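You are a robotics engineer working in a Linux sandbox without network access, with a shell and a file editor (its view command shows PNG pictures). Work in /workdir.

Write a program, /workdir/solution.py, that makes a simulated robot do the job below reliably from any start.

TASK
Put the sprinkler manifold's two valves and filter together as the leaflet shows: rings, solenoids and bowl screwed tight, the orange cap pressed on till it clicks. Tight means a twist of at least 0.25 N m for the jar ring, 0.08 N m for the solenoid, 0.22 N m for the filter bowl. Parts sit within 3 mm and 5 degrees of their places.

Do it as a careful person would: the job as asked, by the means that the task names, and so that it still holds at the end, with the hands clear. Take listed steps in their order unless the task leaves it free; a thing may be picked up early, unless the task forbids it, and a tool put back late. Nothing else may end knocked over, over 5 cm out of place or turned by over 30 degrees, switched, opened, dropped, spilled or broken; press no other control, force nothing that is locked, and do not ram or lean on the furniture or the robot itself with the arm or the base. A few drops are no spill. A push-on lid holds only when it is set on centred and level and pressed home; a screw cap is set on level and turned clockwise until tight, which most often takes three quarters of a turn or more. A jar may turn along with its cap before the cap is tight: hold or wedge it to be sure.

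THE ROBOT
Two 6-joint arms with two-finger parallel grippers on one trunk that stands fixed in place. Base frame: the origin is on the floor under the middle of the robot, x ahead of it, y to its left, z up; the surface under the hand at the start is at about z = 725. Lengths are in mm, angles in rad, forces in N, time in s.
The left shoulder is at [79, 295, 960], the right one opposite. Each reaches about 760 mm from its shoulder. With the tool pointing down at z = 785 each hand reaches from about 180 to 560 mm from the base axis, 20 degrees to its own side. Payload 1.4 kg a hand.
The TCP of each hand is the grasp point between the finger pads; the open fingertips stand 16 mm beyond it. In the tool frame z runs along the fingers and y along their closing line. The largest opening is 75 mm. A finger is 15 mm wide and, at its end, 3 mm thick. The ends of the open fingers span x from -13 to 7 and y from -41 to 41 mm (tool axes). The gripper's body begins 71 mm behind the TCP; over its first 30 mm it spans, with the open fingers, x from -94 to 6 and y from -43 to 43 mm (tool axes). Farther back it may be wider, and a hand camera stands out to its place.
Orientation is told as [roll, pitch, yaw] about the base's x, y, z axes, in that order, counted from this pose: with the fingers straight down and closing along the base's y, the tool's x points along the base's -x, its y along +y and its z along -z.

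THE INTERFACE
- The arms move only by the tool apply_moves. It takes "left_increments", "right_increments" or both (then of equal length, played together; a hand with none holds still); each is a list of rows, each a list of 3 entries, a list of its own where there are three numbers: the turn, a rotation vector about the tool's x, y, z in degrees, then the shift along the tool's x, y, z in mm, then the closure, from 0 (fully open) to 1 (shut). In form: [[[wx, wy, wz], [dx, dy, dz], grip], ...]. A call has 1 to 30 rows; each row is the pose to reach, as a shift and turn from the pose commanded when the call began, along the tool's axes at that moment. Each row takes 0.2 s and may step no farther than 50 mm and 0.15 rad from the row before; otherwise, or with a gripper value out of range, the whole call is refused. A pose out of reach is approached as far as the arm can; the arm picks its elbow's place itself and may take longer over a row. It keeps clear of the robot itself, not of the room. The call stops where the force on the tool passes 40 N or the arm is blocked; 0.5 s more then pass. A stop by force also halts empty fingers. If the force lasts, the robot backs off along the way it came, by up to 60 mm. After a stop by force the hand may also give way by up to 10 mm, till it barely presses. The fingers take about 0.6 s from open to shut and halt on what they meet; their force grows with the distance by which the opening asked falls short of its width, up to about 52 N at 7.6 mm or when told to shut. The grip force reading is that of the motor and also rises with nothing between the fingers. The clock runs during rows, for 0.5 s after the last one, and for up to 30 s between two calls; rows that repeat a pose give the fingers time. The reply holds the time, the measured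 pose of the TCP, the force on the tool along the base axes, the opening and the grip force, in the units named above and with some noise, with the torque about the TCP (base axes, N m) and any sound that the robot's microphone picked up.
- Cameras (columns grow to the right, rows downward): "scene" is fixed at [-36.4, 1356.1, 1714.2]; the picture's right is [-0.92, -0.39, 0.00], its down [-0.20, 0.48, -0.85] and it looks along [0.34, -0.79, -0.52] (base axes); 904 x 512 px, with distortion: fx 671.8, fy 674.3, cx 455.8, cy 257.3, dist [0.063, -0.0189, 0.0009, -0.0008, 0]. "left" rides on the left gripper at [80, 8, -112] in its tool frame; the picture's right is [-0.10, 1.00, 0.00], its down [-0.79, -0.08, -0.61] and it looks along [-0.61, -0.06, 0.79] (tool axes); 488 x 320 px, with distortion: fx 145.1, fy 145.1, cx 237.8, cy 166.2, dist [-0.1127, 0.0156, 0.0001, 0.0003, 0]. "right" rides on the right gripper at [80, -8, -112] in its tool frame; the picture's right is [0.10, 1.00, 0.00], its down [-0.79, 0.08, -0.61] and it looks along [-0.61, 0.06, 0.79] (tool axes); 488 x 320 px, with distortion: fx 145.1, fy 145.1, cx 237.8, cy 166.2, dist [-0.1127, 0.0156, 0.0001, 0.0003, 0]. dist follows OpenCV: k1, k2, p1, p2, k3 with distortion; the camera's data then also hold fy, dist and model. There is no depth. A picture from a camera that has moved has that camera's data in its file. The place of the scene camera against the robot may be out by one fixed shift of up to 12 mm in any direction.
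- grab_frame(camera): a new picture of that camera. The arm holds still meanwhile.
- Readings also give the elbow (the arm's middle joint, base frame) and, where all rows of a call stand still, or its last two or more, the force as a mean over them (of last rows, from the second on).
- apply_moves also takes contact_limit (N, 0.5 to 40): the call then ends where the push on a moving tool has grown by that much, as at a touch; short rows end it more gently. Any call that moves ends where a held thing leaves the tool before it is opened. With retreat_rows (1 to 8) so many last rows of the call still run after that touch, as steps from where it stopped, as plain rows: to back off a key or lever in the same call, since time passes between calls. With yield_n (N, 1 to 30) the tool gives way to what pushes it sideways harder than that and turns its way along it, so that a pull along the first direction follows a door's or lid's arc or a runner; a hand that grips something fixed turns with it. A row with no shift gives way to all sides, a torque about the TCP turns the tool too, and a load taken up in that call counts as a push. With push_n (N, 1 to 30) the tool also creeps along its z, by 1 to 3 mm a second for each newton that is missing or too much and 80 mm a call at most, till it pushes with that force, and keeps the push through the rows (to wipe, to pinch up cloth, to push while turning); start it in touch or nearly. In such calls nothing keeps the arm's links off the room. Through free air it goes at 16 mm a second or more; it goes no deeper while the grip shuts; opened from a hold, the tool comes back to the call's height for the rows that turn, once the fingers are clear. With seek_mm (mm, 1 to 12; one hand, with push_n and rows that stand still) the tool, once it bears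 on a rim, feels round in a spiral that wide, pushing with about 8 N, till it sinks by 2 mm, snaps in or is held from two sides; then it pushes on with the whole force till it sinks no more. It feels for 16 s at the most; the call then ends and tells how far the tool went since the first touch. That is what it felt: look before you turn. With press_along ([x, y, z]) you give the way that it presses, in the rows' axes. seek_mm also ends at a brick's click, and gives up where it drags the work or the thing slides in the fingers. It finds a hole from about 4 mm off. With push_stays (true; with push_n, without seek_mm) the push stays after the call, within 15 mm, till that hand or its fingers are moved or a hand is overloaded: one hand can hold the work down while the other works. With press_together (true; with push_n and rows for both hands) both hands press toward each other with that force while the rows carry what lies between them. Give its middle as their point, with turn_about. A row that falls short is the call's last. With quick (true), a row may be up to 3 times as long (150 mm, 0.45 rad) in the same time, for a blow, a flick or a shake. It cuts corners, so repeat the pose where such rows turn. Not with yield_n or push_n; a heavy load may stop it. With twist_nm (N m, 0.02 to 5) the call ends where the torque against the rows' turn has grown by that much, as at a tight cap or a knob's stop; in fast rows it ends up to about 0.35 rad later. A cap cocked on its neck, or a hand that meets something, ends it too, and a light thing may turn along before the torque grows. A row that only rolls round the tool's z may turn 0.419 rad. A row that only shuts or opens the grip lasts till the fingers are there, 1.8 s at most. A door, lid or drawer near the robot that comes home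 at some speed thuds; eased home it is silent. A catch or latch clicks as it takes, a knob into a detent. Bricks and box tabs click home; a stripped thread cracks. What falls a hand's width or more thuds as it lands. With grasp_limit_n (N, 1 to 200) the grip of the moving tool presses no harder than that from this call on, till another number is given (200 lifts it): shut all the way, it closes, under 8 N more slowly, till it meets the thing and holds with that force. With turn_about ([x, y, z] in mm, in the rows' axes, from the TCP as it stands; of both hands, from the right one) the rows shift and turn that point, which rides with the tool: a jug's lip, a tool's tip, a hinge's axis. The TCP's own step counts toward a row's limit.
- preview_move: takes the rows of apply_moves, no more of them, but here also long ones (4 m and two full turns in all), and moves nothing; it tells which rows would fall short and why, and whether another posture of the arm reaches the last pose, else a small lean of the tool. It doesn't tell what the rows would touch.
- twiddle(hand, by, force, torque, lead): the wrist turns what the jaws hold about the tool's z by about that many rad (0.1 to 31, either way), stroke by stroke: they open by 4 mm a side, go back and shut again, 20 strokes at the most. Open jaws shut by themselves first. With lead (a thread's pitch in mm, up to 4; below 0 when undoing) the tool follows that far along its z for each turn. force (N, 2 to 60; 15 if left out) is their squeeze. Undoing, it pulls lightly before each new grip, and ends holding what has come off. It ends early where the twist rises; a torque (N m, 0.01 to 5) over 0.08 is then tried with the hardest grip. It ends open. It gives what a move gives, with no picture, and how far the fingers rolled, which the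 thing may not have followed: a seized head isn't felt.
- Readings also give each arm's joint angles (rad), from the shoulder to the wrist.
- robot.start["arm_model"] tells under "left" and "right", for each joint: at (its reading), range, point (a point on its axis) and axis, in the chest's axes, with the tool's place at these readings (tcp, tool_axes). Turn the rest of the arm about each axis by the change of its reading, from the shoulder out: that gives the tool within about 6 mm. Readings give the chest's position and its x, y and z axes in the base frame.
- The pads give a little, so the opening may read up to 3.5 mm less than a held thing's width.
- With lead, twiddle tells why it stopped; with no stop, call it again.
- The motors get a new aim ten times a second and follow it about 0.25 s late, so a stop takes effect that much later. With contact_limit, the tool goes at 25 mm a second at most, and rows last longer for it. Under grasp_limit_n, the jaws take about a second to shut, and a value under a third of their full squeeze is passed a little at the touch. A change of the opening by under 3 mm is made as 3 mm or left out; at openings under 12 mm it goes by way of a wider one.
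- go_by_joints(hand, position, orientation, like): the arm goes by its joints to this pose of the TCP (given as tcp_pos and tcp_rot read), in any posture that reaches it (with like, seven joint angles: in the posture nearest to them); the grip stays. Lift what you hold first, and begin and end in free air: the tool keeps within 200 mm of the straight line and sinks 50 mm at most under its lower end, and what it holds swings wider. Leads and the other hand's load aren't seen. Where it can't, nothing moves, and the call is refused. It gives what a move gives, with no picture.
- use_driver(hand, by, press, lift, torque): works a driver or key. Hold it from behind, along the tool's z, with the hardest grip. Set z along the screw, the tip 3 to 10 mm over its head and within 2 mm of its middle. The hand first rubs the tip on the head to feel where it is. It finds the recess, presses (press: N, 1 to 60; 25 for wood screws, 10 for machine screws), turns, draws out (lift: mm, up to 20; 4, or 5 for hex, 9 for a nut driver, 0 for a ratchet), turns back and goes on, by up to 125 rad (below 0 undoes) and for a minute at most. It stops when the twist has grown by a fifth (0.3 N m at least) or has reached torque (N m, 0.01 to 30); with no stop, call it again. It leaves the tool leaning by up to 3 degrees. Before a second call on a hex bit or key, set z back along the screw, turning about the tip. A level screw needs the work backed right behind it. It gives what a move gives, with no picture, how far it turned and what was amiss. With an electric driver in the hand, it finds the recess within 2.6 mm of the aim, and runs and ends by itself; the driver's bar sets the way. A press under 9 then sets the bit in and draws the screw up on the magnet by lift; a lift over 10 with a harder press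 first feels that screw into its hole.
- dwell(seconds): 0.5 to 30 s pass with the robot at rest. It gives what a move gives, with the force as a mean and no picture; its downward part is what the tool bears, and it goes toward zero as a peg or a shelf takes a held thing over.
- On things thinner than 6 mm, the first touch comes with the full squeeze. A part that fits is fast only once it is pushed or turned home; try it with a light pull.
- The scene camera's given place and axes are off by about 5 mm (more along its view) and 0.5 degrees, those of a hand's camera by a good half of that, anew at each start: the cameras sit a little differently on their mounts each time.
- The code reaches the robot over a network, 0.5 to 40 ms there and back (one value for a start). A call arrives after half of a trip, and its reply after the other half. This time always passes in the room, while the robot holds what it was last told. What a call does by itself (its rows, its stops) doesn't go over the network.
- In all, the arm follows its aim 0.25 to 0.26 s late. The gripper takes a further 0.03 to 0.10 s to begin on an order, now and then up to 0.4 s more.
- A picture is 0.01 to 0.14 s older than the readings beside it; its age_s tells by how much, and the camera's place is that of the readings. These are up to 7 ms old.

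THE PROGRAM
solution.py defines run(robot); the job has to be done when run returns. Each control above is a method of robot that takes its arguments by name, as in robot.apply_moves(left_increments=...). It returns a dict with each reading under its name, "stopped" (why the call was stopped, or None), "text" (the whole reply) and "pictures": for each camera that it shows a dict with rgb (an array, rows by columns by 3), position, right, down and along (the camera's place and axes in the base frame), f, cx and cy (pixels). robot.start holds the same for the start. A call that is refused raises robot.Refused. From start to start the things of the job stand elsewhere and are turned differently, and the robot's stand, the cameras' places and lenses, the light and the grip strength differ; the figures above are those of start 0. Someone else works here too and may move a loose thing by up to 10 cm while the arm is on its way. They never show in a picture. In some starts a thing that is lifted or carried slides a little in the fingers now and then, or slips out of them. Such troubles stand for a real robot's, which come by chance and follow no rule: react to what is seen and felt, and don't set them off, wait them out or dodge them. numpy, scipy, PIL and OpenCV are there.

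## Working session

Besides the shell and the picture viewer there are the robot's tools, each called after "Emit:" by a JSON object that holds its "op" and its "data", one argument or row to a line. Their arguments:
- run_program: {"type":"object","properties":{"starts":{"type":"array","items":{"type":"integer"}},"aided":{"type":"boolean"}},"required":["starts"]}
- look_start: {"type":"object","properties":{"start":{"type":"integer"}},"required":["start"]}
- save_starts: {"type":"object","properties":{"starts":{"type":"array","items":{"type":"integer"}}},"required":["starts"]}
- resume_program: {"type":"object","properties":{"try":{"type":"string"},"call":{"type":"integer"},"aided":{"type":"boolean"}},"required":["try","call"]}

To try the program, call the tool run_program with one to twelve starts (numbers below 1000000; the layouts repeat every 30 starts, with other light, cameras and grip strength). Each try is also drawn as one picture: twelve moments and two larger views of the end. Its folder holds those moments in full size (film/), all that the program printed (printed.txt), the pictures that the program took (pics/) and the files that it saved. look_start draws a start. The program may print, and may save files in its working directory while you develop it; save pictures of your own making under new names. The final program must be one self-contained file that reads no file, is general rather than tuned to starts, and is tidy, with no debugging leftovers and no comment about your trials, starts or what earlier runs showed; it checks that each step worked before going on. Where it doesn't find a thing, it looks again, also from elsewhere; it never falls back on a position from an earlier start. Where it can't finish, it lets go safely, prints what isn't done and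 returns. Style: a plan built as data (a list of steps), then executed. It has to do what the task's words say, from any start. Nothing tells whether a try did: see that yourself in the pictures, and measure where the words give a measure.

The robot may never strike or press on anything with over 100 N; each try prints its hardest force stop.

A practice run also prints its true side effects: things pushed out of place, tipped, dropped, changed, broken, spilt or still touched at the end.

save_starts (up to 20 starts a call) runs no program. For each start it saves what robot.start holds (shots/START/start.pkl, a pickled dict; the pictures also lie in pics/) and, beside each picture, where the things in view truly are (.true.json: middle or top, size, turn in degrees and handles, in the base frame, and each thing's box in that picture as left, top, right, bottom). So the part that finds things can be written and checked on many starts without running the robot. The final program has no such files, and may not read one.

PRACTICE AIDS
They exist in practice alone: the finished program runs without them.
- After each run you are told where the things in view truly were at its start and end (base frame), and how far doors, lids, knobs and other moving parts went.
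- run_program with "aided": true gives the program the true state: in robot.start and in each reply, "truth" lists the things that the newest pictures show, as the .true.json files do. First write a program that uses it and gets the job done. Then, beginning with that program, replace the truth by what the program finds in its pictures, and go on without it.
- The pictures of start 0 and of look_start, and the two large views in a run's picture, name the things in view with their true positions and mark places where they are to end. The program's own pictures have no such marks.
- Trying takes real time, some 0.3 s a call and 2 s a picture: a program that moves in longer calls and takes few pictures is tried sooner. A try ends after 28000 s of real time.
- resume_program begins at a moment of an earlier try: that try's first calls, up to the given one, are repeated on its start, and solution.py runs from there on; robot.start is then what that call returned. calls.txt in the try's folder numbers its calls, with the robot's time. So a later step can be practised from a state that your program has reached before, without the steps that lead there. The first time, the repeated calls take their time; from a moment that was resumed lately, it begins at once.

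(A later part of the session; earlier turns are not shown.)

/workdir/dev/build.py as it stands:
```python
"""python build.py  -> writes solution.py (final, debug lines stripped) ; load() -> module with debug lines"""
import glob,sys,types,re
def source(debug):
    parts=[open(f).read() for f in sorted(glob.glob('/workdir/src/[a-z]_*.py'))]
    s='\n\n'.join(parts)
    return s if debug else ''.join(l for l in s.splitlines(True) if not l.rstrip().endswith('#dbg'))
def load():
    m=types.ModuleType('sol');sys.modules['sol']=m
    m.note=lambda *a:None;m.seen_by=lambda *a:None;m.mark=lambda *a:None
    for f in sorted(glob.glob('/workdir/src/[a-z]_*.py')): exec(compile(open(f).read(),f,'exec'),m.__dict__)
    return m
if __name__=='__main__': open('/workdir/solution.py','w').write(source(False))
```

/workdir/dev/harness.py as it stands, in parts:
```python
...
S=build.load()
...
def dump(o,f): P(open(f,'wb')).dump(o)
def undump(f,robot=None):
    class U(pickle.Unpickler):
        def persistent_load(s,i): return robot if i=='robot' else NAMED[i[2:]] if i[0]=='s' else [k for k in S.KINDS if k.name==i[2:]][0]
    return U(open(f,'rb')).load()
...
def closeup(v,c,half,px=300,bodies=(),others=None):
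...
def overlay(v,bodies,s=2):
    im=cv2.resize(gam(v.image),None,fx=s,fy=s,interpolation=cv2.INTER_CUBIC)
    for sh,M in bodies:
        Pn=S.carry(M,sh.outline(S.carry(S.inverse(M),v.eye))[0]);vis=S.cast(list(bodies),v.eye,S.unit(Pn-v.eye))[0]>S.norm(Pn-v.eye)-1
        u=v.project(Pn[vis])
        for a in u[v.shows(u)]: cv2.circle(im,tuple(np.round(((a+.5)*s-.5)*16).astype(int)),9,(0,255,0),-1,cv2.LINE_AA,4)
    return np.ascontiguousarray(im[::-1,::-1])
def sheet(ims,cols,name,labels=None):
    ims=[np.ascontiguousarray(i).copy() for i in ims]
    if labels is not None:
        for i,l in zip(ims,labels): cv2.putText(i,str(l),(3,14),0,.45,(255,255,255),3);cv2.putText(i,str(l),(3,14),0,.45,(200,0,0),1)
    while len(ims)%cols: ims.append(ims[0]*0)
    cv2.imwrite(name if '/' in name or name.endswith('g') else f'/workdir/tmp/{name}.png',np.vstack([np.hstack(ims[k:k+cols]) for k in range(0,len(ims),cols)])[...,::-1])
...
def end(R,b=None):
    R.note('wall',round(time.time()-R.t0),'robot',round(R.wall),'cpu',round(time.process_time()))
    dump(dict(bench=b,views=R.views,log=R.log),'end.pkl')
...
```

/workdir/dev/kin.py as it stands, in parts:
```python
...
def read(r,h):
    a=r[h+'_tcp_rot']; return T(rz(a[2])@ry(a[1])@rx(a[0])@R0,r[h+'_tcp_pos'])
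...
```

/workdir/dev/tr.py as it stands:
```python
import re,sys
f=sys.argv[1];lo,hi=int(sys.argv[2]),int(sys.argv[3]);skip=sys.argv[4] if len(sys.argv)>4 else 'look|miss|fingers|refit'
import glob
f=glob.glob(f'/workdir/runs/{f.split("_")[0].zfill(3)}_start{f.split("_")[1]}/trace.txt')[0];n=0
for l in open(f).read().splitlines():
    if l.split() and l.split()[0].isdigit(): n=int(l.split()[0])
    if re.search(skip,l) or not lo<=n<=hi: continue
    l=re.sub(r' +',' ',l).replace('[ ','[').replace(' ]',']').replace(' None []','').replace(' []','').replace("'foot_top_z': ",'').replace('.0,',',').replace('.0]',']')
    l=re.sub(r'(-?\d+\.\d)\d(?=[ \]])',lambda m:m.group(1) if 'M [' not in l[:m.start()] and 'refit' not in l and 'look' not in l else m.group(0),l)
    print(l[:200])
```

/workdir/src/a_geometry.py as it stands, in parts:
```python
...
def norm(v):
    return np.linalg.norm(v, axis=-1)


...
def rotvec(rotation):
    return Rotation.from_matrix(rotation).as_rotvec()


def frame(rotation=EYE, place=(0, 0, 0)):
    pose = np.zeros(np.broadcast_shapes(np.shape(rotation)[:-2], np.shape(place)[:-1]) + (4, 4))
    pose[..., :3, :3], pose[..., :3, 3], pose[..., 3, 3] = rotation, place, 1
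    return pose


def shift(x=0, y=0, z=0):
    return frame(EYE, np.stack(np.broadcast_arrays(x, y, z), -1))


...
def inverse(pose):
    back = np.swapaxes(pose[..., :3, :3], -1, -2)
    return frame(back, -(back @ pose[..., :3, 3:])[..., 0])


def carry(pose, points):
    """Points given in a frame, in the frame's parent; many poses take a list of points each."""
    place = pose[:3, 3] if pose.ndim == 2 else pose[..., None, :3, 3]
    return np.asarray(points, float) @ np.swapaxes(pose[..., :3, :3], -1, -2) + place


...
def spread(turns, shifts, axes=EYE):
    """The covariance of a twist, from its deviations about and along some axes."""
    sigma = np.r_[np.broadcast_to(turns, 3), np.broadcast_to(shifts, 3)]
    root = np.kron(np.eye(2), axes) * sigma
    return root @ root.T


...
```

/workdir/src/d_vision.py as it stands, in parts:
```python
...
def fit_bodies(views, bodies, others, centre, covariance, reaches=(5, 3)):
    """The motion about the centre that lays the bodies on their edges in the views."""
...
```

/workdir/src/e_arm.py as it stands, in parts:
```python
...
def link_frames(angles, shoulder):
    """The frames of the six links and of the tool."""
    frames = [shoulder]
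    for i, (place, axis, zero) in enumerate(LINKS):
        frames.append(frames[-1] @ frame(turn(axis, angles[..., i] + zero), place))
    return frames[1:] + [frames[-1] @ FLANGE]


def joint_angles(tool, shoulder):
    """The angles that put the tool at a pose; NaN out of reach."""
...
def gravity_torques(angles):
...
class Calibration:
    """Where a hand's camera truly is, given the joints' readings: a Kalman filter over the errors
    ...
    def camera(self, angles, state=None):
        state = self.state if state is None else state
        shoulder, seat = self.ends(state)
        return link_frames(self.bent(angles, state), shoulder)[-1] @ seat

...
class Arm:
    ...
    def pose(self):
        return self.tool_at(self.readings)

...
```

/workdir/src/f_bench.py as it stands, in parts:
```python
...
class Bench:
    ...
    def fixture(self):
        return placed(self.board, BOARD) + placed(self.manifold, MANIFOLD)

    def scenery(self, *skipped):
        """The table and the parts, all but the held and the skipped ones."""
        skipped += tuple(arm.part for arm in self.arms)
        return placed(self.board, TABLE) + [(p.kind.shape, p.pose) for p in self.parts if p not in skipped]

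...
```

View /workdir/tmp/m.png

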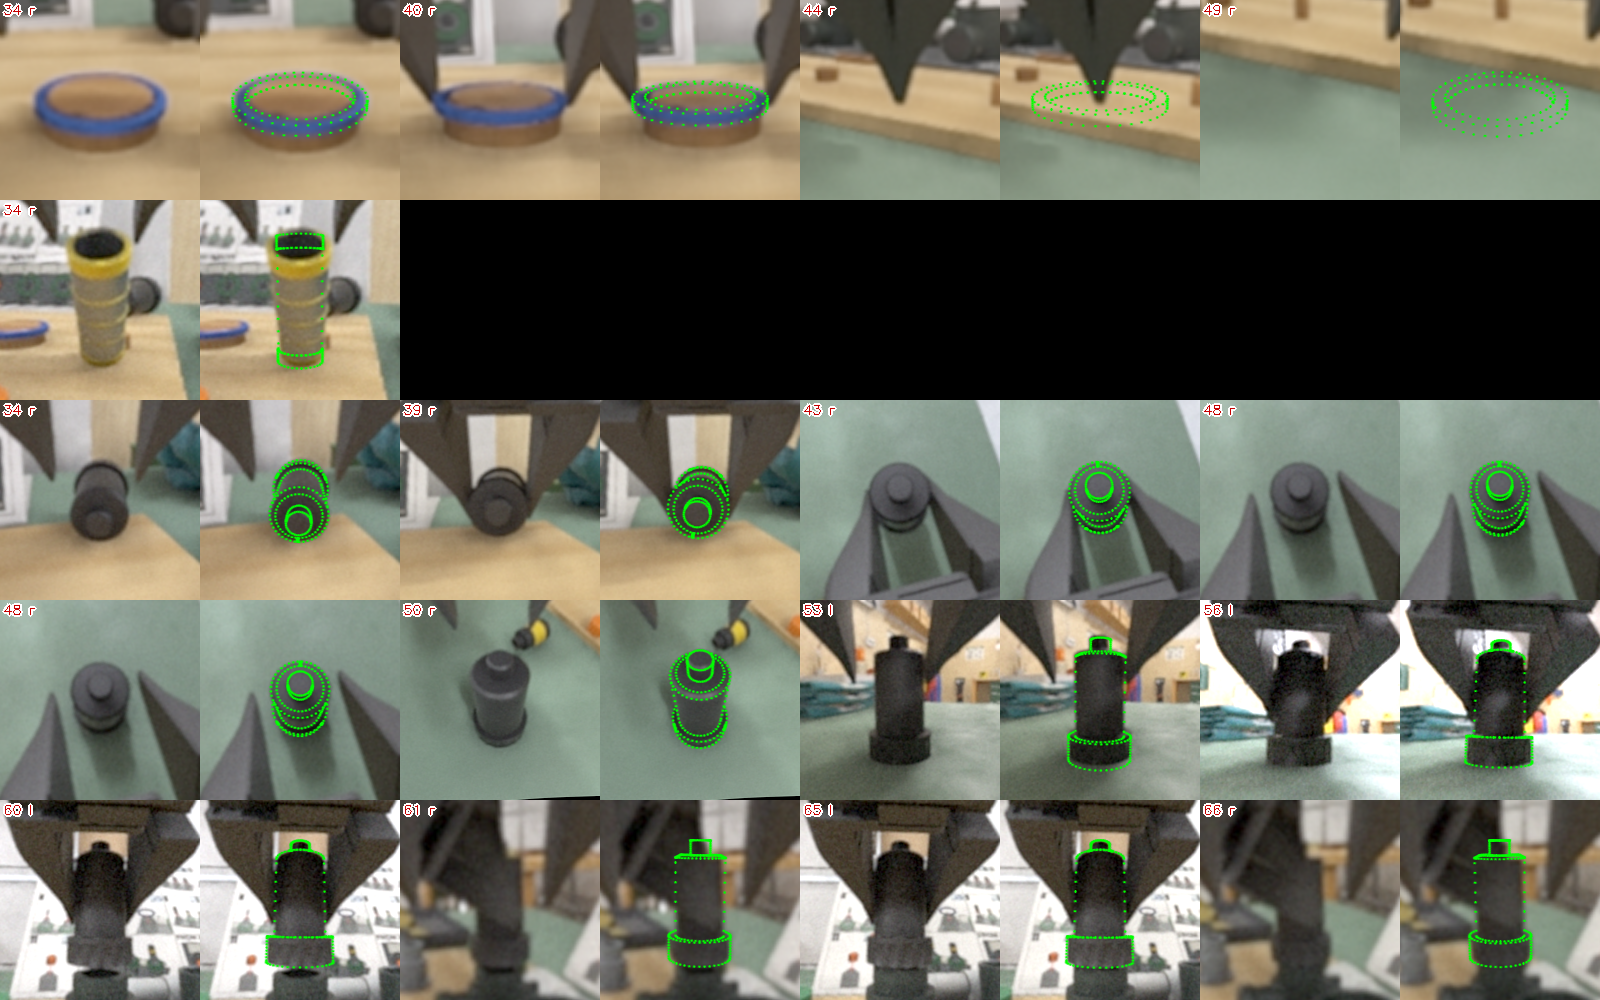

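```bash
cd /workdir/dev; cat > t17.py <<'EOF'
from harness import *
from scipy.spatial.transform import Rotation as Ro
def rd(r,h): return S.frame(Ro.from_euler('xyz',r[h+'_tcp_rot']).as_matrix()@S.FINGERS_DOWN,r[h+'_tcp_pos'])
def jac(q,sh):
    F=S.link_frames(q,sh);p=F[-1][:3,3];A=[F[j][:3,:3]@S.LINKS[j][1] for j in range(6)]
    return np.array([np.r_[np.cross(A[j],p-F[j][:3,3])/1000,A[j]] for j in range(6)])
for run in ['011_start0','011_start60','011_start120']:
    d=undump(f'/workdir/runs/{run}/end.pkl');cmd={};D=[]
    for r in d['log']:
        a=r['args']
        if r['call']=='go_by_joints': cmd[a['hand']]=S.frame(Ro.from_euler('xyz',a['orientation']).as_matrix()@S.FINGERS_DOWN,a['position'])
        if r['call']=='apply_moves':
            h=[k for k in a if 'incr' in k][0].split('_')[0];w,t,g=a[h+'_increments'][-1]
            cmd[h]=cmd[h]@S.frame(Ro.from_rotvec(np.radians(w)).as_matrix(),t)
            if r['stopped']: cmd[h]=rd(r,h);continue
            sh=S.shift(60,300*S.SIDES[h],960);q=S.joint_angles(rd(r,h),sh);qc=S.joint_angles(cmd[h],sh)
            D.append(np.r_[qc-q,jac(q,sh)@np.r_[r[h+'_wrist_force'],r[h+'_moment']],S.SIDES[h]])
    D=np.array(D)
    for s in (1,-1):
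        E=D[D[:,-1]==s];print(run,s,len(E))
        if len(E)>20:
            for j in range(6):
                k=np.polyfit(E[:,6+j],E[:,j],1);print('  ',j,'K %.1f'%(-1/k[0]),'off %.4f'%k[1],'res %.4f'%(E[:,j]-np.polyval(k,E[:,6+j])).std(),'tau pct',np.percentile(E[:,6+j],[2,20,50,80,98]),'dq',np.percentile(E[:,j]*1000,[2,20,50,80,98]))
EOF
python t17.py; ls ../runs/011_start90/film; cat ../runs/011_start90/calls.txt | tail -7; python - <<'EOF'
import cv2,glob,numpy as np
f=sorted(glob.glob('/workdir/runs/011_start90/film/*'))[-5:-1];I=[cv2.imread(x) for x in f];print(f,[i.shape for i in I])
cv2.imwrite('/workdir/tmp/m.png',np.vstack([np.hstack([cv2.resize(i,(700,int(700*I[0].shape[0]/I[0].shape[1]))) for i in I[k:k+2]]) for k in (0,2)]))
EOF
```

```text
011_start0 1 218
   0 K 2637.2 off -0.0002 res 0.0011 tau pct [-2.01 -0.65 -0.03  0.92  2.39] dq [-2.84 -1.27 -0.16  0.66  2.04]
   1 K 732.7 off 0.0018 res 0.0039 tau pct [-2.36 -0.99 -0.24  0.58  1.52] dq [-6.19 -1.31  2.17  5.46 10.87]
   2 K 1253.7 off -0.0003 res 0.0066 tau pct [-2.59 -0.79  0.3   1.5   2.5 ] dq [-17.41  -5.31  -0.23   3.46  11.9 ]
   3 K 419.5 off 0.0028 res 0.0111 tau pct [-1.49 -0.33  0.27  1.15  2.19] dq [-21.97  -5.76   0.99   9.87  27.46]
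   4 K -320.0 off -0.0014 res 0.0074 tau pct [-1.48 -0.39  0.05  0.64  1.65] dq [-23.77  -6.81   0.02   5.03  10.86]
   5 K 88.7 off -0.0012 res 0.0045 tau pct [-0.53 -0.25 -0.01  0.16  0.42] dq [-11.31  -5.58  -0.22   4.38   8.57]
011_start0 -1 37
   0 K 19340.6 off -0.0001 res 0.0016 tau pct [-0.49 -0.26  0.04  0.38  0.97] dq [-2.89 -1.78  0.41  0.98  2.49]
   1 K 670.9 off 0.0005 res 0.0031 tau pct [-2.55 -1.09 -0.38  0.5   1.7 ] dq [-5.47 -2.24  1.    4.08  8.52]
   2 K -10266.5 off 0.0007 res 0.0043 tau pct [-2.18 -1.65 -0.36  0.65  2.85] dq [-7.2  -3.23 -0.11  4.19  8.64]
   3 K 1633.5 off -0.0028 res 0.0047 tau pct [-1.52 -1.21 -0.08  0.73  2.42] dq [-12.55  -6.2   -2.64   0.32   5.31]
   4 K -1373.3 off 0.0008 res 0.0056 tau pct [-0.18 -0.1   0.01  0.11  0.28] dq [-7.75 -4.35 -0.81  5.96 10.91]
   5 K 49.7 off 0.0003 res 0.0035 tau pct [-0.31 -0.06 -0.03  0.03  0.14] dq [-7.33 -1.38  1.41  3.67  7.34]
011_start60 1 166
   0 K 1658.4 off -0.0001 res 0.0012 tau pct [-2.08 -0.46 -0.01  0.44  1.83] dq [-2.41 -1.13 -0.15  0.92  2.33]
   1 K 871.0 off 0.0011 res 0.0041 tau pct [-3.77 -1.23 -0.39  0.59  1.67] dq [-5.92 -1.42  1.42  4.42 11.64]
   2 K 1955.5 off -0.0018 res 0.0061 tau pct [-3.26 -1.3  -0.24  1.56  2.78] dq [-13.49  -6.68  -0.97   3.62   9.06]
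   3 K 1180.1 off 0.0015 res 0.0098 tau pct [-1.86 -0.79  0.    1.31  2.41] dq [-18.57  -7.18   1.86   9.11  21.48]
   4 K -129.3 off -0.0008 res 0.0065 tau pct [-0.89 -0.25 -0.01  0.16  1.05] dq [-17.62  -4.62   0.85   4.42   9.76]
   5 K 60.0 off -0.0017 res 0.0048 tau pct [-0.52 -0.07  0.02  0.15  0.54] dq [-17.09  -6.    -1.34   3.33   6.17]
011_start60 -1 40
   0 K -83605.9 off -0.0003 res 0.0013 tau pct [-0.59 -0.2   0.05  0.3   1.04] dq [-2.9  -1.11 -0.19  0.31  2.2 ]
   1 K 895.6 off -0.0002 res 0.0029 tau pct [-1.52 -1.05 -0.35  0.56  1.95] dq [-5.65 -3.22  0.88  2.22  6.12]
   2 K -2986.3 off 0.0030 res 0.0043 tau pct [-2.05 -1.5  -0.66  0.76  2.77] dq [-5.04 -0.12  3.01  5.51 12.33]
   3 K 708.1 off -0.0040 res 0.0059 tau pct [-1.87 -1.29 -0.35  0.62  2.36] dq [-15.69  -8.68  -3.91   1.18   8.73]
   4 K -155.7 off 0.0005 res 0.0047 tau pct [-0.19 -0.11  0.02  0.1   0.41] dq [-7.54 -3.41 -0.32  5.37  9.12]
   5 K 93.8 off 0.0008 res 0.0034 tau pct [-0.39 -0.05 -0.02  0.03  0.14] dq [-5.7  -1.87  0.87  4.69  7.14]
011_start120 1 120
   0 K 3225.0 off -0.0003 res 0.0017 tau pct [-1.28 -0.5   0.    0.69  1.48] dq [-3.07 -1.49 -0.55  0.82  3.75]
   1 K 635.6 off 0.0027 res 0.0040 tau pct [-5.09 -1.39 -0.43  0.2   1.35] dq [-5.33  0.39  3.89  6.95 14.61]
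   2 K 1188.9 off -0.0036 res 0.0063 tau pct [-2.55 -1.27  0.38  1.51  2.4 ] dq [-18.79  -8.58  -2.29   1.08   7.38]
   3 K 2406.7 off 0.0028 res 0.0093 tau pct [-1.57 -0.67  0.3   1.02  2.02] dq [-17.13  -5.33   2.77  11.41  20.46]
   4 K -500.1 off -0.0016 res 0.0079 tau pct [-0.87 -0.23  0.01  0.35  0.73] dq [-24.28  -5.21   0.29   3.48   9.5 ]
   5 K 45.7 off -0.0014 res 0.0052 tau pct [-0.34 -0.16 -0.01  0.19  0.52] dq [-17.18  -8.43  -0.57   3.27   8.47]
011_start120 -1 26
   0 K 1207.2 off 0.0003 res 0.0017 tau pct [-0.46 -0.26 -0.13  0.17  1.34] dq [-2.77 -0.97  0.07  1.79  3.02]
   1 K -1493.6 off -0.0015 res 0.0058 tau pct [-1.29 -0.35  0.23  1.17  1.8 ] dq [-11.43  -6.04  -0.33   1.67  11.39]
   2 K 3644.1 off 0.0033 res 0.0104 tau pct [-2.62 -0.5   0.82  1.91  2.86] dq [-19.14  -2.86   1.86   9.11  21.02]
   3 K 590.0 off -0.0030 res 0.0085 tau pct [-2.51 -0.48  0.53  1.77  2.31] dq [-19.89 -10.47  -3.98   3.33  12.43]
   4 K 278.9 off 0.0003 res 0.0055 tau pct [-0.28 -0.17 -0.01  0.14  0.44] dq [-11.68  -4.26   1.25   5.34   8.92]
   5 K 91.6 off 0.0001 res 0.0051 tau pct [-0.36 -0.1  -0.02  0.07  0.18] dq [-8.29 -5.38  1.06  4.85  9.41]
00_0s.png
01_5s.png
02_11s.png
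03_17s.png
04_23s.png
05_29s.png
06_29s.png
07_35s.png
08_41s.png
09_46s.png
10_55s.png
11_55s.png
31 41.2 s apply_moves
32 41.3 s grab_frame
33 46.5 s apply_moves
34 46.5 s grab_frame
35 48.7 s apply_moves
36 51.0 s apply_moves
37 55.2 s apply_moves
['/workdir/runs/011_start90/film/07_35s.png', '/workdir/runs/011_start90/film/08_41s.png', '/workdir/runs/011_start90/film/09_46s.png', '/workdir/runs/011_start90/film/10_55s.png'] [(400, 640, 3), (400, 640, 3), (400, 640, 3), (400, 640, 3)]
```

View /workdir/tmp/m.png

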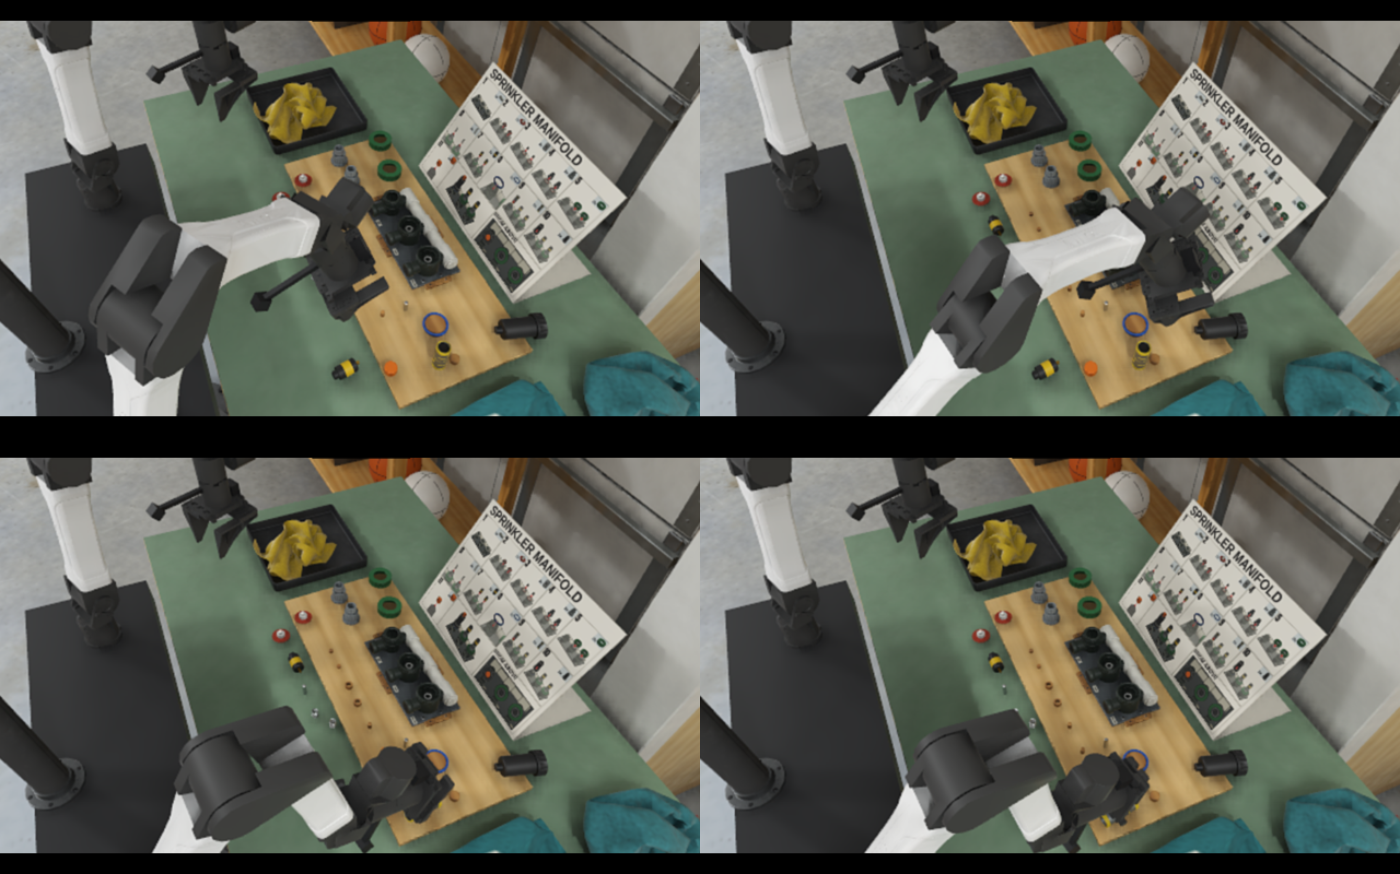

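```bash
cd /workdir/dev; cat > t18.py <<'EOF'
exec(open('t17.py').read().split("for run in")[0])
for run,ns in [('011_start0',[86,87,88,89,199,202,235,237,239]),('011_start120',[71,72,75,182,183,184,185,186])]:
    d=undump(f'/workdir/runs/{run}/end.pkl');cmd={};D=[]
    for r in d['log']:
        a=r['args']
        if r['call']=='go_by_joints': cmd[a['hand']]=S.frame(Ro.from_euler('xyz',a['orientation']).as_matrix()@S.FINGERS_DOWN,a['position'])
        if r['call']=='apply_moves':
            h=[k for k in a if 'incr' in k][0].split('_')[0];w,t,g=a[h+'_increments'][-1]
            cmd[h]=cmd[h]@S.frame(Ro.from_rotvec(np.radians(w)).as_matrix(),t)
            if r['stopped']: cmd[h]=rd(r,h);continue
            sh=S.shift(60,300*S.SIDES[h],960);q=S.joint_angles(rd(r,h),sh);qc=S.joint_angles(cmd[h],sh)
            if r['n'] in ns: J=jac(q,sh);print(r['n'],h[0],'dq',np.round((qc-q)*1000),'tau',J@np.r_[r[h+'_wrist_force'],r[h+'_moment']],'Jz',J[:,2],'F',r[h+'_wrist_force'],'dx',cmd[h][:3,3]-rd(r,h)[:3,3])
EOF
python t18.py
```

```text
86 l dq [-1.  3. -2.  1.  1.  5.] tau [ 0.69  0.97  2.03  1.73  0.31 -0.24] Jz [-0.   -0.6  -0.36 -0.11  0.02  0.  ] F [-7.2, 4.4, 0.4] dx [-0.37 -0.63 -1.35]
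87 l dq [-0.  1.  1. -7.  1.  6.] tau [ 0.42  0.36  1.57  1.53  0.25 -0.19] Jz [-0.   -0.6  -0.36 -0.11  0.02  0.  ] F [-6.8, 3.7, 1.5] dx [ 0.9  -0.83 -0.33]
88 l dq [-1.  8. -1. -6. -1.  4.] tau [ 0.64 -2.34 -0.04  0.95  0.28 -0.11] Jz [-0.   -0.6  -0.36 -0.11  0.02  0.  ] F [-6.9, 4.2, 5.9] dx [ 0.17 -0.73 -3.4 ]
89 l dq [ -1.  16.   8. -25.  -6.   2.] tau [-0.74 -8.85 -4.96 -1.36 -0.05  0.17] Jz [-0.   -0.6  -0.36 -0.11  0.02  0.  ] F [-2.5, -0.1, 15.2] dx [-0.17 -1.53 -9.68]
199 r dq [-3.  5. -5. -4.  8.  2.] tau [-0.48 -1.83 -0.33  0.24 -0.12  0.08] Jz [ 0.   -0.64 -0.42 -0.17  0.   -0.  ] F [-3.6, -3.1, 3.8] dx [ 1.4   0.15 -0.83]
202 r dq [-2.  8.  3. -9.  9.  3.] tau [ 0.39 -3.19 -0.75  0.25  0.1  -0.03] Jz [ 0.   -0.64 -0.42 -0.18  0.   -0.  ] F [-6.4, -3.2, 6.5] dx [-0.18 -0.19 -5.04]
235 l dq [ -1.   7.   1.  12. -14.   6.] tau [ 0.7  -2.39 -1.47 -0.5   0.39 -0.09] Jz [-0.   -0.59 -0.37 -0.14  0.07  0.  ] F [0.7, 1.0, 4.2] dx [-2.64 -1.22 -7.27]
237 l dq [ -3.   9.   1.  26. -24.   6.] tau [ 0.44 -2.37 -1.48 -0.53  0.34 -0.07] Jz [-0.   -0.59 -0.37 -0.14  0.06  0.  ] F [0.5, 0.6, 4.1] dx [ -5.21  -2.36 -11.12]
239 l dq [ -3.  10.   5.  27. -34.   5.] tau [ 0.28 -2.94 -1.74 -0.63  0.4  -0.02] Jz [-0.   -0.59 -0.37 -0.14  0.06  0.  ] F [-0.2, 0.6, 5.1] dx [ -6.41  -3.55 -13.72]
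71 l dq [ 1.  3. -8. -1. -0. -2.] tau [ 0.19 -1.27 -0.73 -0.31  0.11 -0.02] Jz [-0.   -0.57 -0.38 -0.18  0.02  0.  ] F [-0.3, 0.4, 2.4] dx [ 2.18 -0.32  1.26]
72 l dq [ -1.   4.  -2. -11.   0.  -2.] tau [ 0.16  0.2   1.33  0.69  0.15 -0.1 ] Jz [-0.   -0.57 -0.38 -0.18  0.02  0.  ] F [-5.0, 1.8, 0.9] dx [ 1.63 -0.87  0.31]
75 l dq [  0.  17.   2. -19. -12.  -2.] tau [-0.37 -5.5  -0.62 -0.12  0.31  0.03] Jz [-0.   -0.57 -0.37 -0.18  0.02  0.  ] F [-12.9, 3.1, 13.0] dx [-0.3  -1.77 -7.43]
182 l dq [-1.  4.  1. -6.  2.  0.] tau [ 0.34 -0.43 -0.15  0.05  0.14 -0.04] Jz [-0.   -0.57 -0.37 -0.13  0.03  0.  ] F [-0.4, 0.7, 0.9] dx [ 0.55 -0.32 -1.93]
183 l dq [-0.  7. -4.  2. -5.  1.] tau [-0.65 -3.09 -2.98 -1.52 -0.15  0.19] Jz [-0.   -0.57 -0.37 -0.13  0.03  0.  ] F [4.2, -2.4, 4.9] dx [-0.13 -1.06 -2.8 ]
184 l dq [ -0.  13.  -1.   3. -13.   6.] tau [ 0.17 -4.42 -2.38 -0.49  0.35 -0.05] Jz [-0.   -0.57 -0.37 -0.13  0.03  0.  ] F [-2.3, 0.9, 8.2] dx [-1.64 -2.02 -7.71]
185 l dq [  1.  16.   5.   8. -22.   8.] tau [-0.13 -5.6  -1.91  0.31  0.45 -0.19] Jz [-0.   -0.57 -0.38 -0.13  0.03  0.  ] F [-8.3, 2.2, 11.1] dx [ -4.37  -2.08 -12.23]
186 l dq [  3.  21.   3.  21. -39.  14.] tau [-1.21 -7.21 -3.36 -0.47  0.24 -0.04] Jz [-0.   -0.58 -0.38 -0.13  0.03  0.  ] F [-7.1, -0.1, 13.6] dx [ -7.22  -2.93 -17.36]
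```

```bash
cd /workdir/dev; cat > t19.py <<'EOF'
from harness import *
ims=[];lab=[]
for run,lo,hi in [('011_start0',177,209),('011_start60',240,273)]:
    d=undump(f'/workdir/runs/{run}/end.pkl');b=d['bench'];L={r['n']:r for r in d['log']}
    V=[v for v in d['views'] if lo<=v.n<=hi];print([v.n for v in V])
    for v in V[:10]:
        T=[t for n in (v.n,) for t in L[n].get('truth',[]) if t['name']=='plunger']
        c=min([S.carry(b.W,t['centre']) for t in T],key=lambda c:S.norm(c-(v.pose@S.shift(z=130))[:3,3])) if T else c
        ims.append(closeup(v,c,28,300));lab.append(f'{v.n} {v.hand}')
sheet(ims,5,'m',lab)
EOF
python t19.py; python tr.py 11_0 177 190 'xxx' | cut -c1-150
```

```text
[179, 182, 186, 187, 192, 193, 203, 204, 208, 209]
[242, 245, 249, 250, 256, 257, 267, 268, 272, 273]
179 look right share 0.54 blur 1.79 step [-0.36 0.45 0.07 -3.14 -2.01 1.23] man [-0.22 0.61 0.24]
179 refit plunger 6 [0.09 -0.21 -0. -0.17 0.36 0.08] 0.73
180 miss [0.0 -0.2 -0.0 1.0 0.2 0.6]
181 shut 6.6 8 36.7
182 look right share 0.56 blur 1.19 step [-0.11 0.21 -0.05 -0.72 0.12 -0.68] man [-0.23 0.61 0.26]
182 refit plunger 1 [-0.11 -0.24 -0. -0.57 0.96 0.29] 0.61
186 look right share 0.22 blur 1.16 step [0. 0. 0. -0. 0. 0.] man [-0.23 0.61 0.26]
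187 look left share 0.44 blur 0.97 step [0.11 -0.05 0.07 -1.2 0.82 -0.52] man [-0.26 0.6 0.3]
187 refit plunger 2 [-0.08 0.84 0. 0.1 0.39 1.1] 0.72
187 hover rel [1.2 -0.5 25. 0.8 0.0] lag [-1.2 0.3 -1.2] F [-7.5 -5.1 -0.3] M [0.02 -0.02 -0.03] w 6.6
187 TRUTH plunger [634, 49, 857] tilt 1 yaw -110.0 est [632.0 49.6 854.] {[842, 872]}
188 miss [-0.0 -0.4 0.2 1.2 0.8 2.3]
189 miss [-0.0 0.3 -0.1 -0.6 -0.5 -2.6]
190 miss [0.0 0.0 -0.0 0. 0.4 -0.8]
```

View /workdir/tmp/m.png

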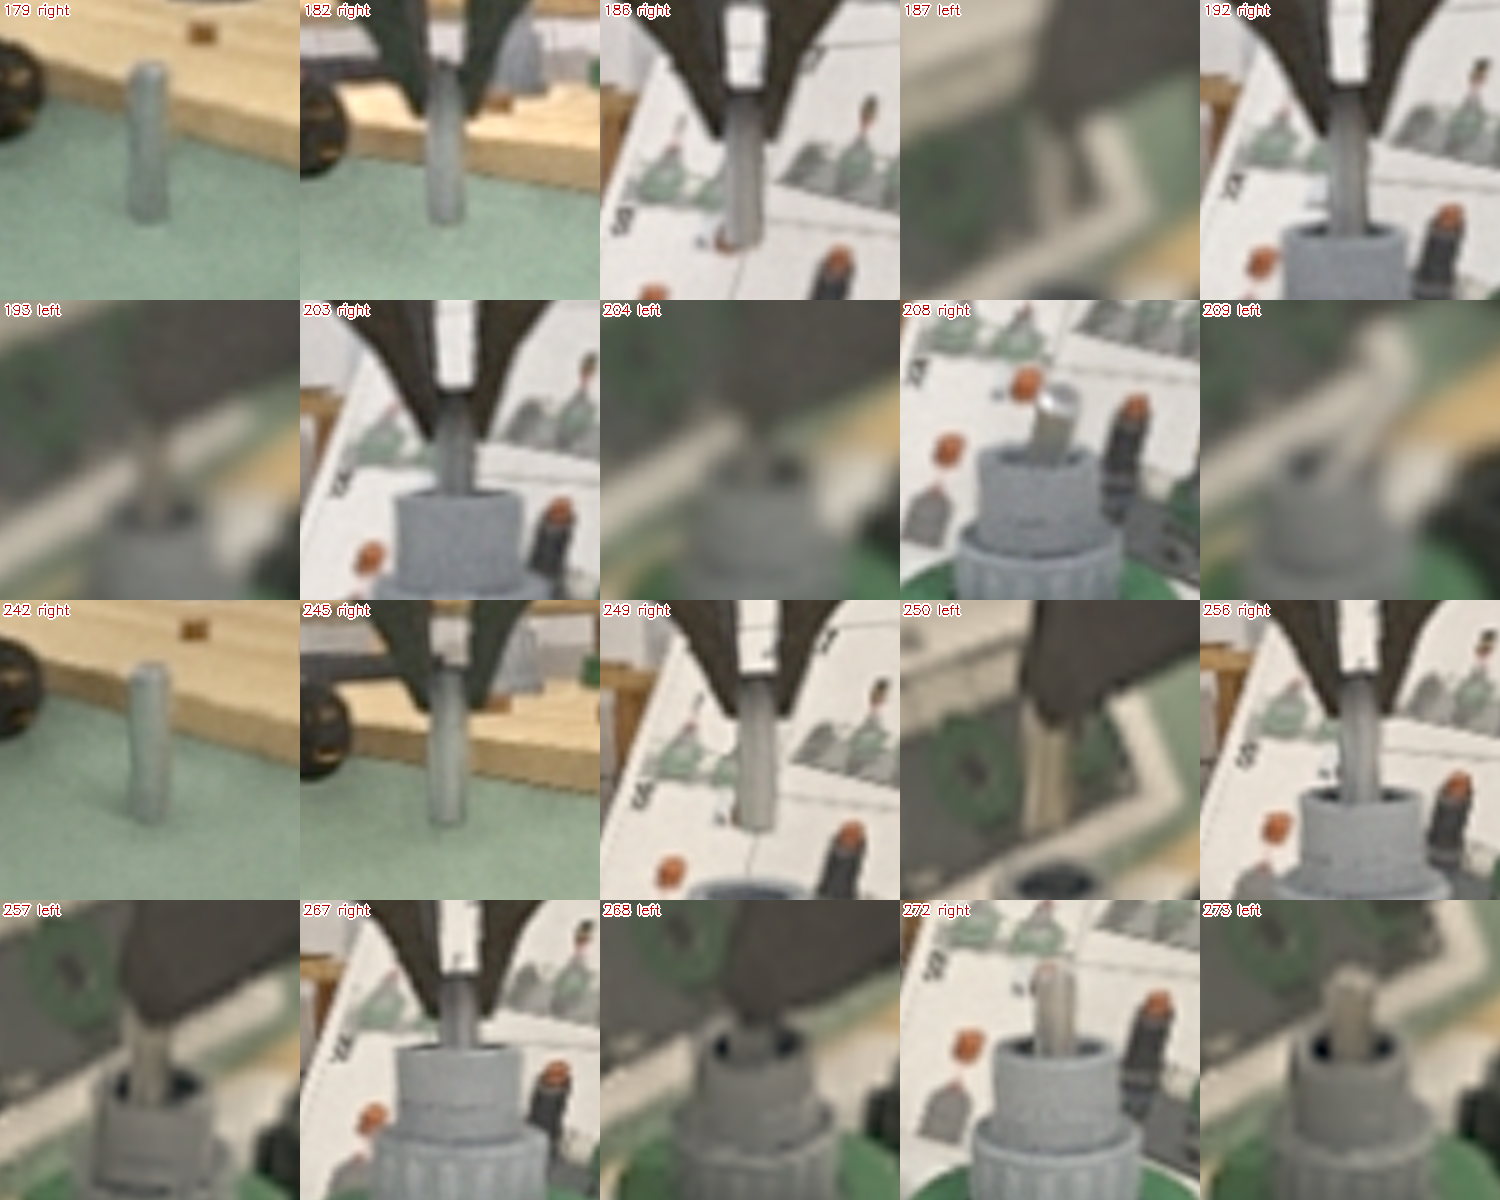

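```bash
cd /workdir/dev; cat > t20.py <<'EOF'
from harness import *
ims=[];lab=[]
for run,ns in [('011_start0',[186,192,222]),('011_start120',[171])]:
    d=undump(f'/workdir/runs/{run}/end.pkl');b=d['bench']
    for v in d['views']:
        if v.n in ns: ims.append(overlay(v,b.fixture(),1.6));lab.append(v.n)
sheet(ims,2,'m',lab)
EOF
python t20.py; python tr.py 11_0 186 230 'miss|refit|rel|TRUTH' | cut -c1-150
```

```text
186 look right share 0.22 blur 1.16 step [0. 0. 0. -0. 0. 0.] man [-0.23 0.61 0.26]
187 look left share 0.44 blur 0.97 step [0.11 -0.05 0.07 -1.2 0.82 -0.52] man [-0.26 0.6 0.3]
192 look right share 0.23 blur 1.16 step [0. 0. 0. -0. -0. -0.] man [-0.26 0.6 0.3]
193 look left share 0.43 blur 0.55 step [-0.01 -0.13 0.01 -0.04 -0. 0.08] man [-0.28 0.6 0.33]
203 look right share 0.18 blur 1.17 step [0. 0. 0. -0. 0. 0.] man [-0.28 0.6 0.33]
204 look left share 0.44 blur 0.5 step [0.06 -0.05 0.03 0.4 0.18 -0.73] man [-0.3 0.59 0.35]
208 look right share 0.3 blur 1.14 step [0.09 -0.45 0.26 1.54 0.39 0.79] man [-0.31 0.56 0.39]
209 look left share 0.45 blur 0.46 step [0.06 -0.03 0.01 0.09 -0.01 -0.44] man [-0.32 0.55 0.4]
209 RESULT plunger [1.9 3.0 77.3] [0.3 -0.2]
210 CHECKPOINT plunger 210
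210 plan solenoid 0.4 [('left', 70, 19.7, [-0, 0, 1, 612.6, 56.2, 820.5])]
213 look left share 0.47 blur 1.25 step [0.36 -0.49 -0.06 3.02 -0.96 0.05] man [-0.41 0.55 0.36]
216 shut 24.8 25.1 26.7
217 look left share 0.44 blur 0.87 step [0.18 0.29 -0.15 0.03 0.13 1.02] man [-0.46 0.52 0.4]
222 look left share 0.38 blur 1.02 step [-0.16 -0.08 0.26 0.29 0.38 0.73] man [-0.51 0.5 0.46]
223 look right share 0.57 blur 1.08 step [-0.1 0.18 -0.06 0.4 -1.8 0.34] man [-0.55 0.46 0.53]
229 look left share 0.37 blur 0.87 step [-0.07 -0.2 0.25 0.41 0.55 0.89] man [-0.56 0.47 0.6]
230 look right share 0.57 blur 0.65 step [0.02 0.04 0.05 0.54 0.03 0.11] man [-0.59 0.42 0.65]
```

View /workdir/tmp/m.png

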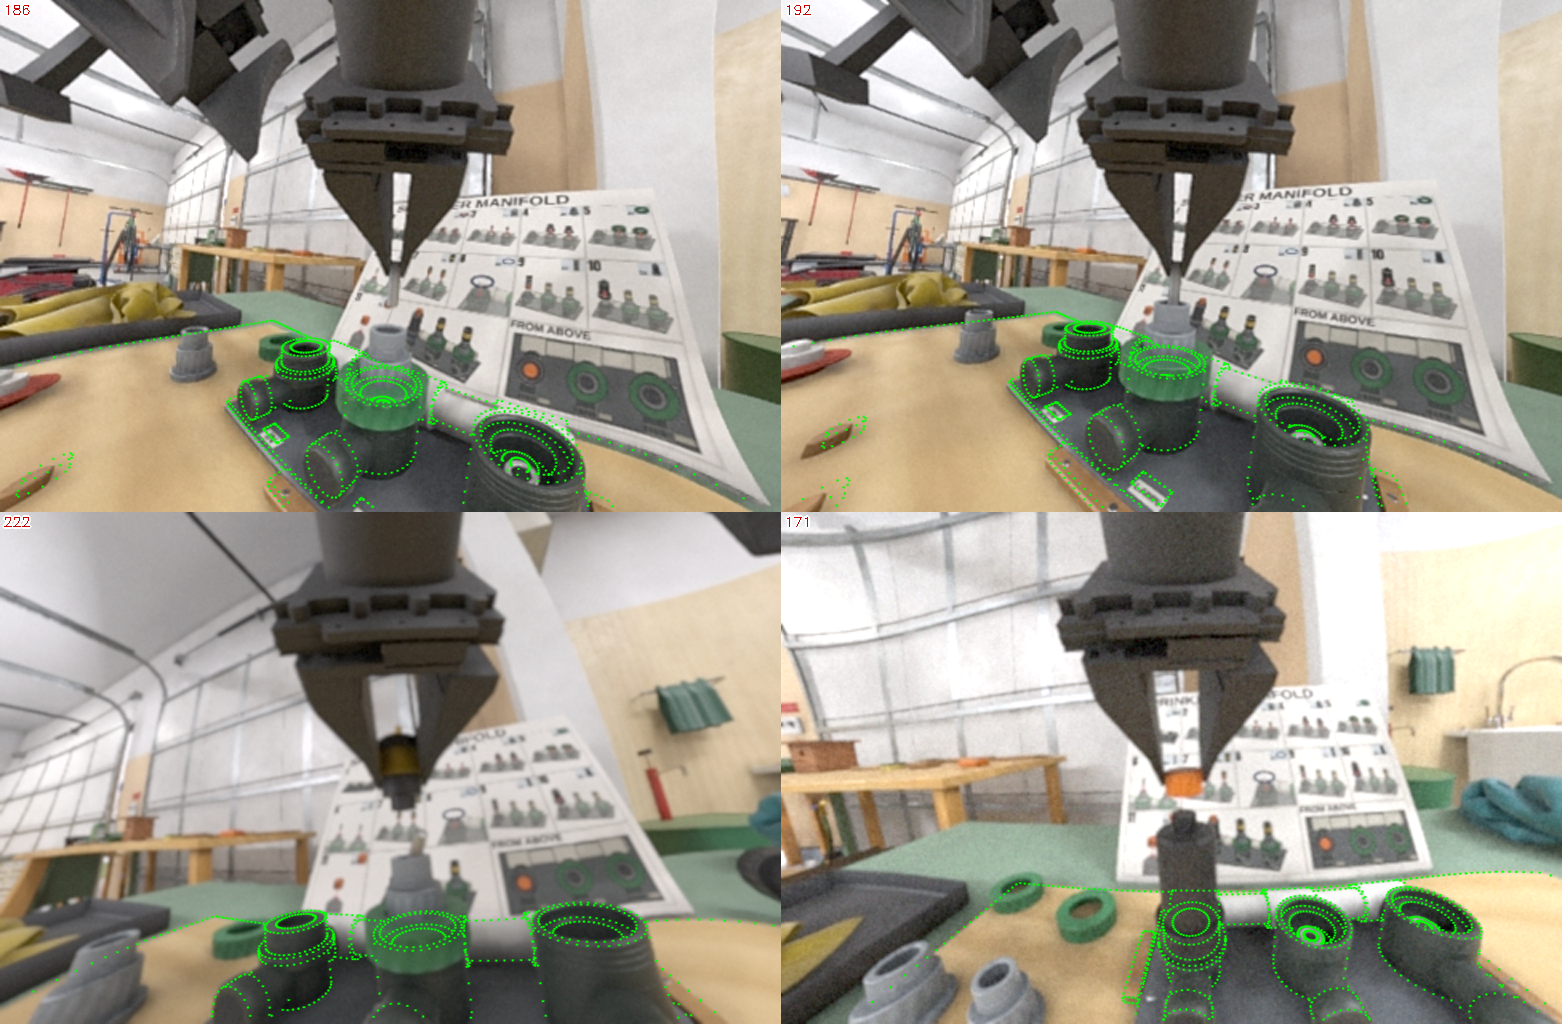

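```bash
cd /workdir/dev; cat > t21.py <<'EOF'
from harness import *
from scipy.spatial.transform import Rotation as Ro
def rd(r,h): return S.frame(Ro.from_euler('xyz',r[h+'_tcp_rot']).as_matrix()@S.FINGERS_DOWN,r[h+'_tcp_pos'])
out={}
for run in ['010_start0','011_start0','011_start60','011_start120']:
    d=undump(f'/workdir/runs/{run}/end.pkl');b=d['bench'];L=d['log'];rows=[]
    for v in d['views']:
        sh=S.shift(60,300*S.SIDES[v.hand],960);Q=np.array([S.joint_angles(rd(r,v.hand),sh) for r in L if r['n']<=v.n and 'left_tcp_pos' in r])
        last=np.array([np.sign(next((Q[-1,j]-x for x in Q[::-1,j] if abs(x-Q[-1,j])>.01),0)) for j in range(6)])
        r=[r for r in L if r['n']<=v.n and 'left_tcp_pos' in r][-1];t0=v.pose
        m,info,share=S.fit_bodies([v],b.fixture(),b.scenery(),v.eye,S.spread(1*S.DEG,4),(8,5,3));v.pose=S.inverse(m)@v.pose
        rows.append(dict(n=v.n,hand=v.hand,q=v.angles,cam=v.pose,info=info,share=share,last=last,F=r[v.hand+'_wrist_force'],w=r[v.hand+'_opening']))
    out[run]=(rows,{a.hand:a.calibration.mount for a in b.arms})
pickle.dump(out,open('../tmp/looks.pkl','wb'))
EOF
python t21.py; cat > t22.py <<'EOF'
from harness import *
from scipy.optimize import least_squares
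D=pickle.load(open('../tmp/looks.pkl','rb'))
for run,(rows,mounts) in D.items():
  for h in S.SIDES:
    E=[r for r in rows if r['hand']==h and r['share']>.35 and abs(r['F'][2])<4]
    if len(E)<22: continue
    q=np.array([r['q'] for r in E]);C=np.array([r['cam'] for r in E]);last=np.array([r['last'] for r in E]);cal=S.Calibration(S.shift(60,300*S.SIDES[h],960),mounts[h])
    G=S.gravity_torques(q)
    for name,feat in [('none',[]),('gsign',[np.tanh(G/.05)]),('last',[last]),('sin',[np.sin(q),np.cos(q)]),('sin2',[np.sin(2*q),np.cos(2*q)]),('all',[np.tanh(G/.05),last,np.sin(q),np.cos(q)])]:
        def res(x):
            st=x[:30]*cal.sigma;st[18:24]=0;st=np.tile(st,(len(q),1))
            for k,f in enumerate(feat): st[:,18:24]+=f*x[30+6*k:36+6*k]*.5*S.DEG
            P=cal.camera(q,st);M=C@S.inverse(P);tip=(P@S.shift(z=140))[:,:3,3]
            return np.c_[S.rotvec(M[:,:3,:3])*150,S.carry(M,tip[:,None])[:,0]-tip]
        f=least_squares(lambda x:np.r_[res(x).ravel()/.5,x],np.zeros(30+6*len(feat)),loss='soft_l1');r=res(f.x)
        print(run,h,len(E),name,'rms',np.sqrt((r**2).mean(0)),'max %.1f'%abs(r).max(),(f.x[30:]*.5) if name in('gsign','last') else (f.x*cal.sigma/S.DEG)[12:18] if name=='none' else '')
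EOF
python t22.py
```

```text
010_start0 left 22 none rms [0.22 0.64 0.5  0.43 0.93 0.57] max 2.3 [0.   0.03 0.06 0.26 1.17 0.  ]
010_start0 left 22 gsign rms [0.23 0.64 0.42 0.41 0.9  0.57] max 2.1 [-0.    0.05  0.03 -0.12  0.28 -0.01]
010_start0 left 22 last rms [0.2  0.62 0.41 0.46 0.87 0.41] max 2.1 [-0.03 -0.07 -0.02 -0.05 -0.12 -0.12]
010_start0 left 22 sin rms [0.21 0.56 0.42 0.49 0.87 0.52] max 2.1 
010_start0 left 22 sin2 rms [0.21 0.55 0.39 0.48 0.88 0.51] max 2.2 
010_start0 left 22 all rms [0.16 0.55 0.37 0.48 0.79 0.35] max 1.4 
011_start0 left 39 none rms [0.4  0.74 1.11 0.96 0.79 0.89] max 3.8 [0.   0.07 0.12 0.47 0.31 0.  ]
011_start0 left 39 gsign rms [0.36 0.74 1.08 0.97 0.8  0.9 ] max 4.2 [-0.   -0.03  0.    0.16  0.16  0.04]
011_start0 left 39 last rms [0.39 0.7  1.04 0.94 0.73 0.78] max 4.0 [-0.07 -0.03  0.01 -0.01 -0.14 -0.06]
011_start0 left 39 sin rms [0.38 0.68 1.11 0.92 0.77 0.85] max 4.0 
011_start0 left 39 sin2 rms [0.35 0.67 1.1  0.9  0.81 0.83] max 3.9 
011_start0 left 39 all rms [0.39 0.65 1.05 0.92 0.72 0.74] max 3.6 
011_start0 right 22 none rms [0.22 0.7  0.45 1.38 0.6  0.75] max 3.3 [ 0.    0.01  0.14  0.44  0.52 -0.  ]
011_start0 right 22 gsign rms [0.22 0.7  0.45 1.38 0.6  0.75] max 3.3 [-0.    0.01 -0.01 -0.11 -0.    0.02]
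011_start0 right 22 last rms [0.22 0.67 0.43 1.35 0.6  0.66] max 2.9 [-0.01 -0.05  0.01 -0.08 -0.03  0.07]
011_start0 right 22 sin rms [0.22 0.69 0.44 1.44 0.57 0.74] max 3.5 
011_start0 right 22 sin2 rms [0.21 0.68 0.49 1.43 0.53 0.73] max 3.5 
011_start0 right 22 all rms [0.21 0.65 0.44 1.4  0.58 0.65] max 3.1 
011_start60 left 40 none rms [0.38 0.82 0.57 0.62 0.84 0.76] max 1.9 [ 0.    0.06  0.07  0.35 -0.11  0.  ]
011_start60 left 40 gsign rms [0.3  0.86 0.47 0.56 0.81 0.77] max 2.0 [-0.    0.01  0.04  0.22  0.37  0.18]
011_start60 left 40 last rms [0.4  0.78 0.41 0.59 0.78 0.61] max 1.8 [-0.07 -0.05  0.03 -0.02 -0.22 -0.04]
011_start60 left 40 sin rms [0.34 0.72 0.47 0.54 0.71 0.72] max 2.0 
011_start60 left 40 sin2 rms [0.34 0.73 0.46 0.56 0.7  0.73] max 2.1 
011_start60 left 40 all rms [0.38 0.67 0.36 0.56 0.71 0.59] max 1.9 
011_start60 right 28 none rms [0.33 0.48 0.42 0.64 0.78 0.79] max 2.0 [ 0.    0.08  0.06  0.3  -0.07 -0.  ]
011_start60 right 28 gsign rms [0.3  0.49 0.42 0.64 0.79 0.8 ] max 2.1 [ 0.   -0.1   0.03 -0.08 -0.11 -0.01]
011_start60 right 28 last rms [0.36 0.48 0.43 0.6  0.79 0.72] max 2.0 [ 0.   -0.07 -0.04 -0.02 -0.03  0.05]
011_start60 right 28 sin rms [0.3  0.48 0.42 0.62 0.8  0.67] max 2.3 
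011_start60 right 28 sin2 rms [0.29 0.51 0.41 0.62 0.81 0.65] max 2.4 
011_start60 right 28 all rms [0.28 0.5  0.42 0.54 0.79 0.58] max 2.4 
011_start120 left 25 none rms [0.49 0.67 0.76 0.92 1.07 0.56] max 2.7 [0.   0.09 0.24 0.33 0.97 0.  ]
011_start120 left 25 gsign rms [0.45 0.66 0.72 0.95 1.1  0.56] max 2.7 [ 0.   -0.09 -0.02 -0.12  0.15 -0.05]
011_start120 left 25 last rms [0.46 0.62 0.56 0.99 1.02 0.54] max 2.7 [-0.04 -0.03  0.02 -0.01 -0.11 -0.17]
011_start120 left 25 sin rms [0.5  0.54 0.66 0.86 1.08 0.53] max 2.7 
011_start120 left 25 sin2 rms [0.5  0.54 0.65 0.88 1.09 0.49] max 2.7 
011_start120 left 25 all rms [0.46 0.52 0.51 0.9  1.02 0.53] max 2.7 
```

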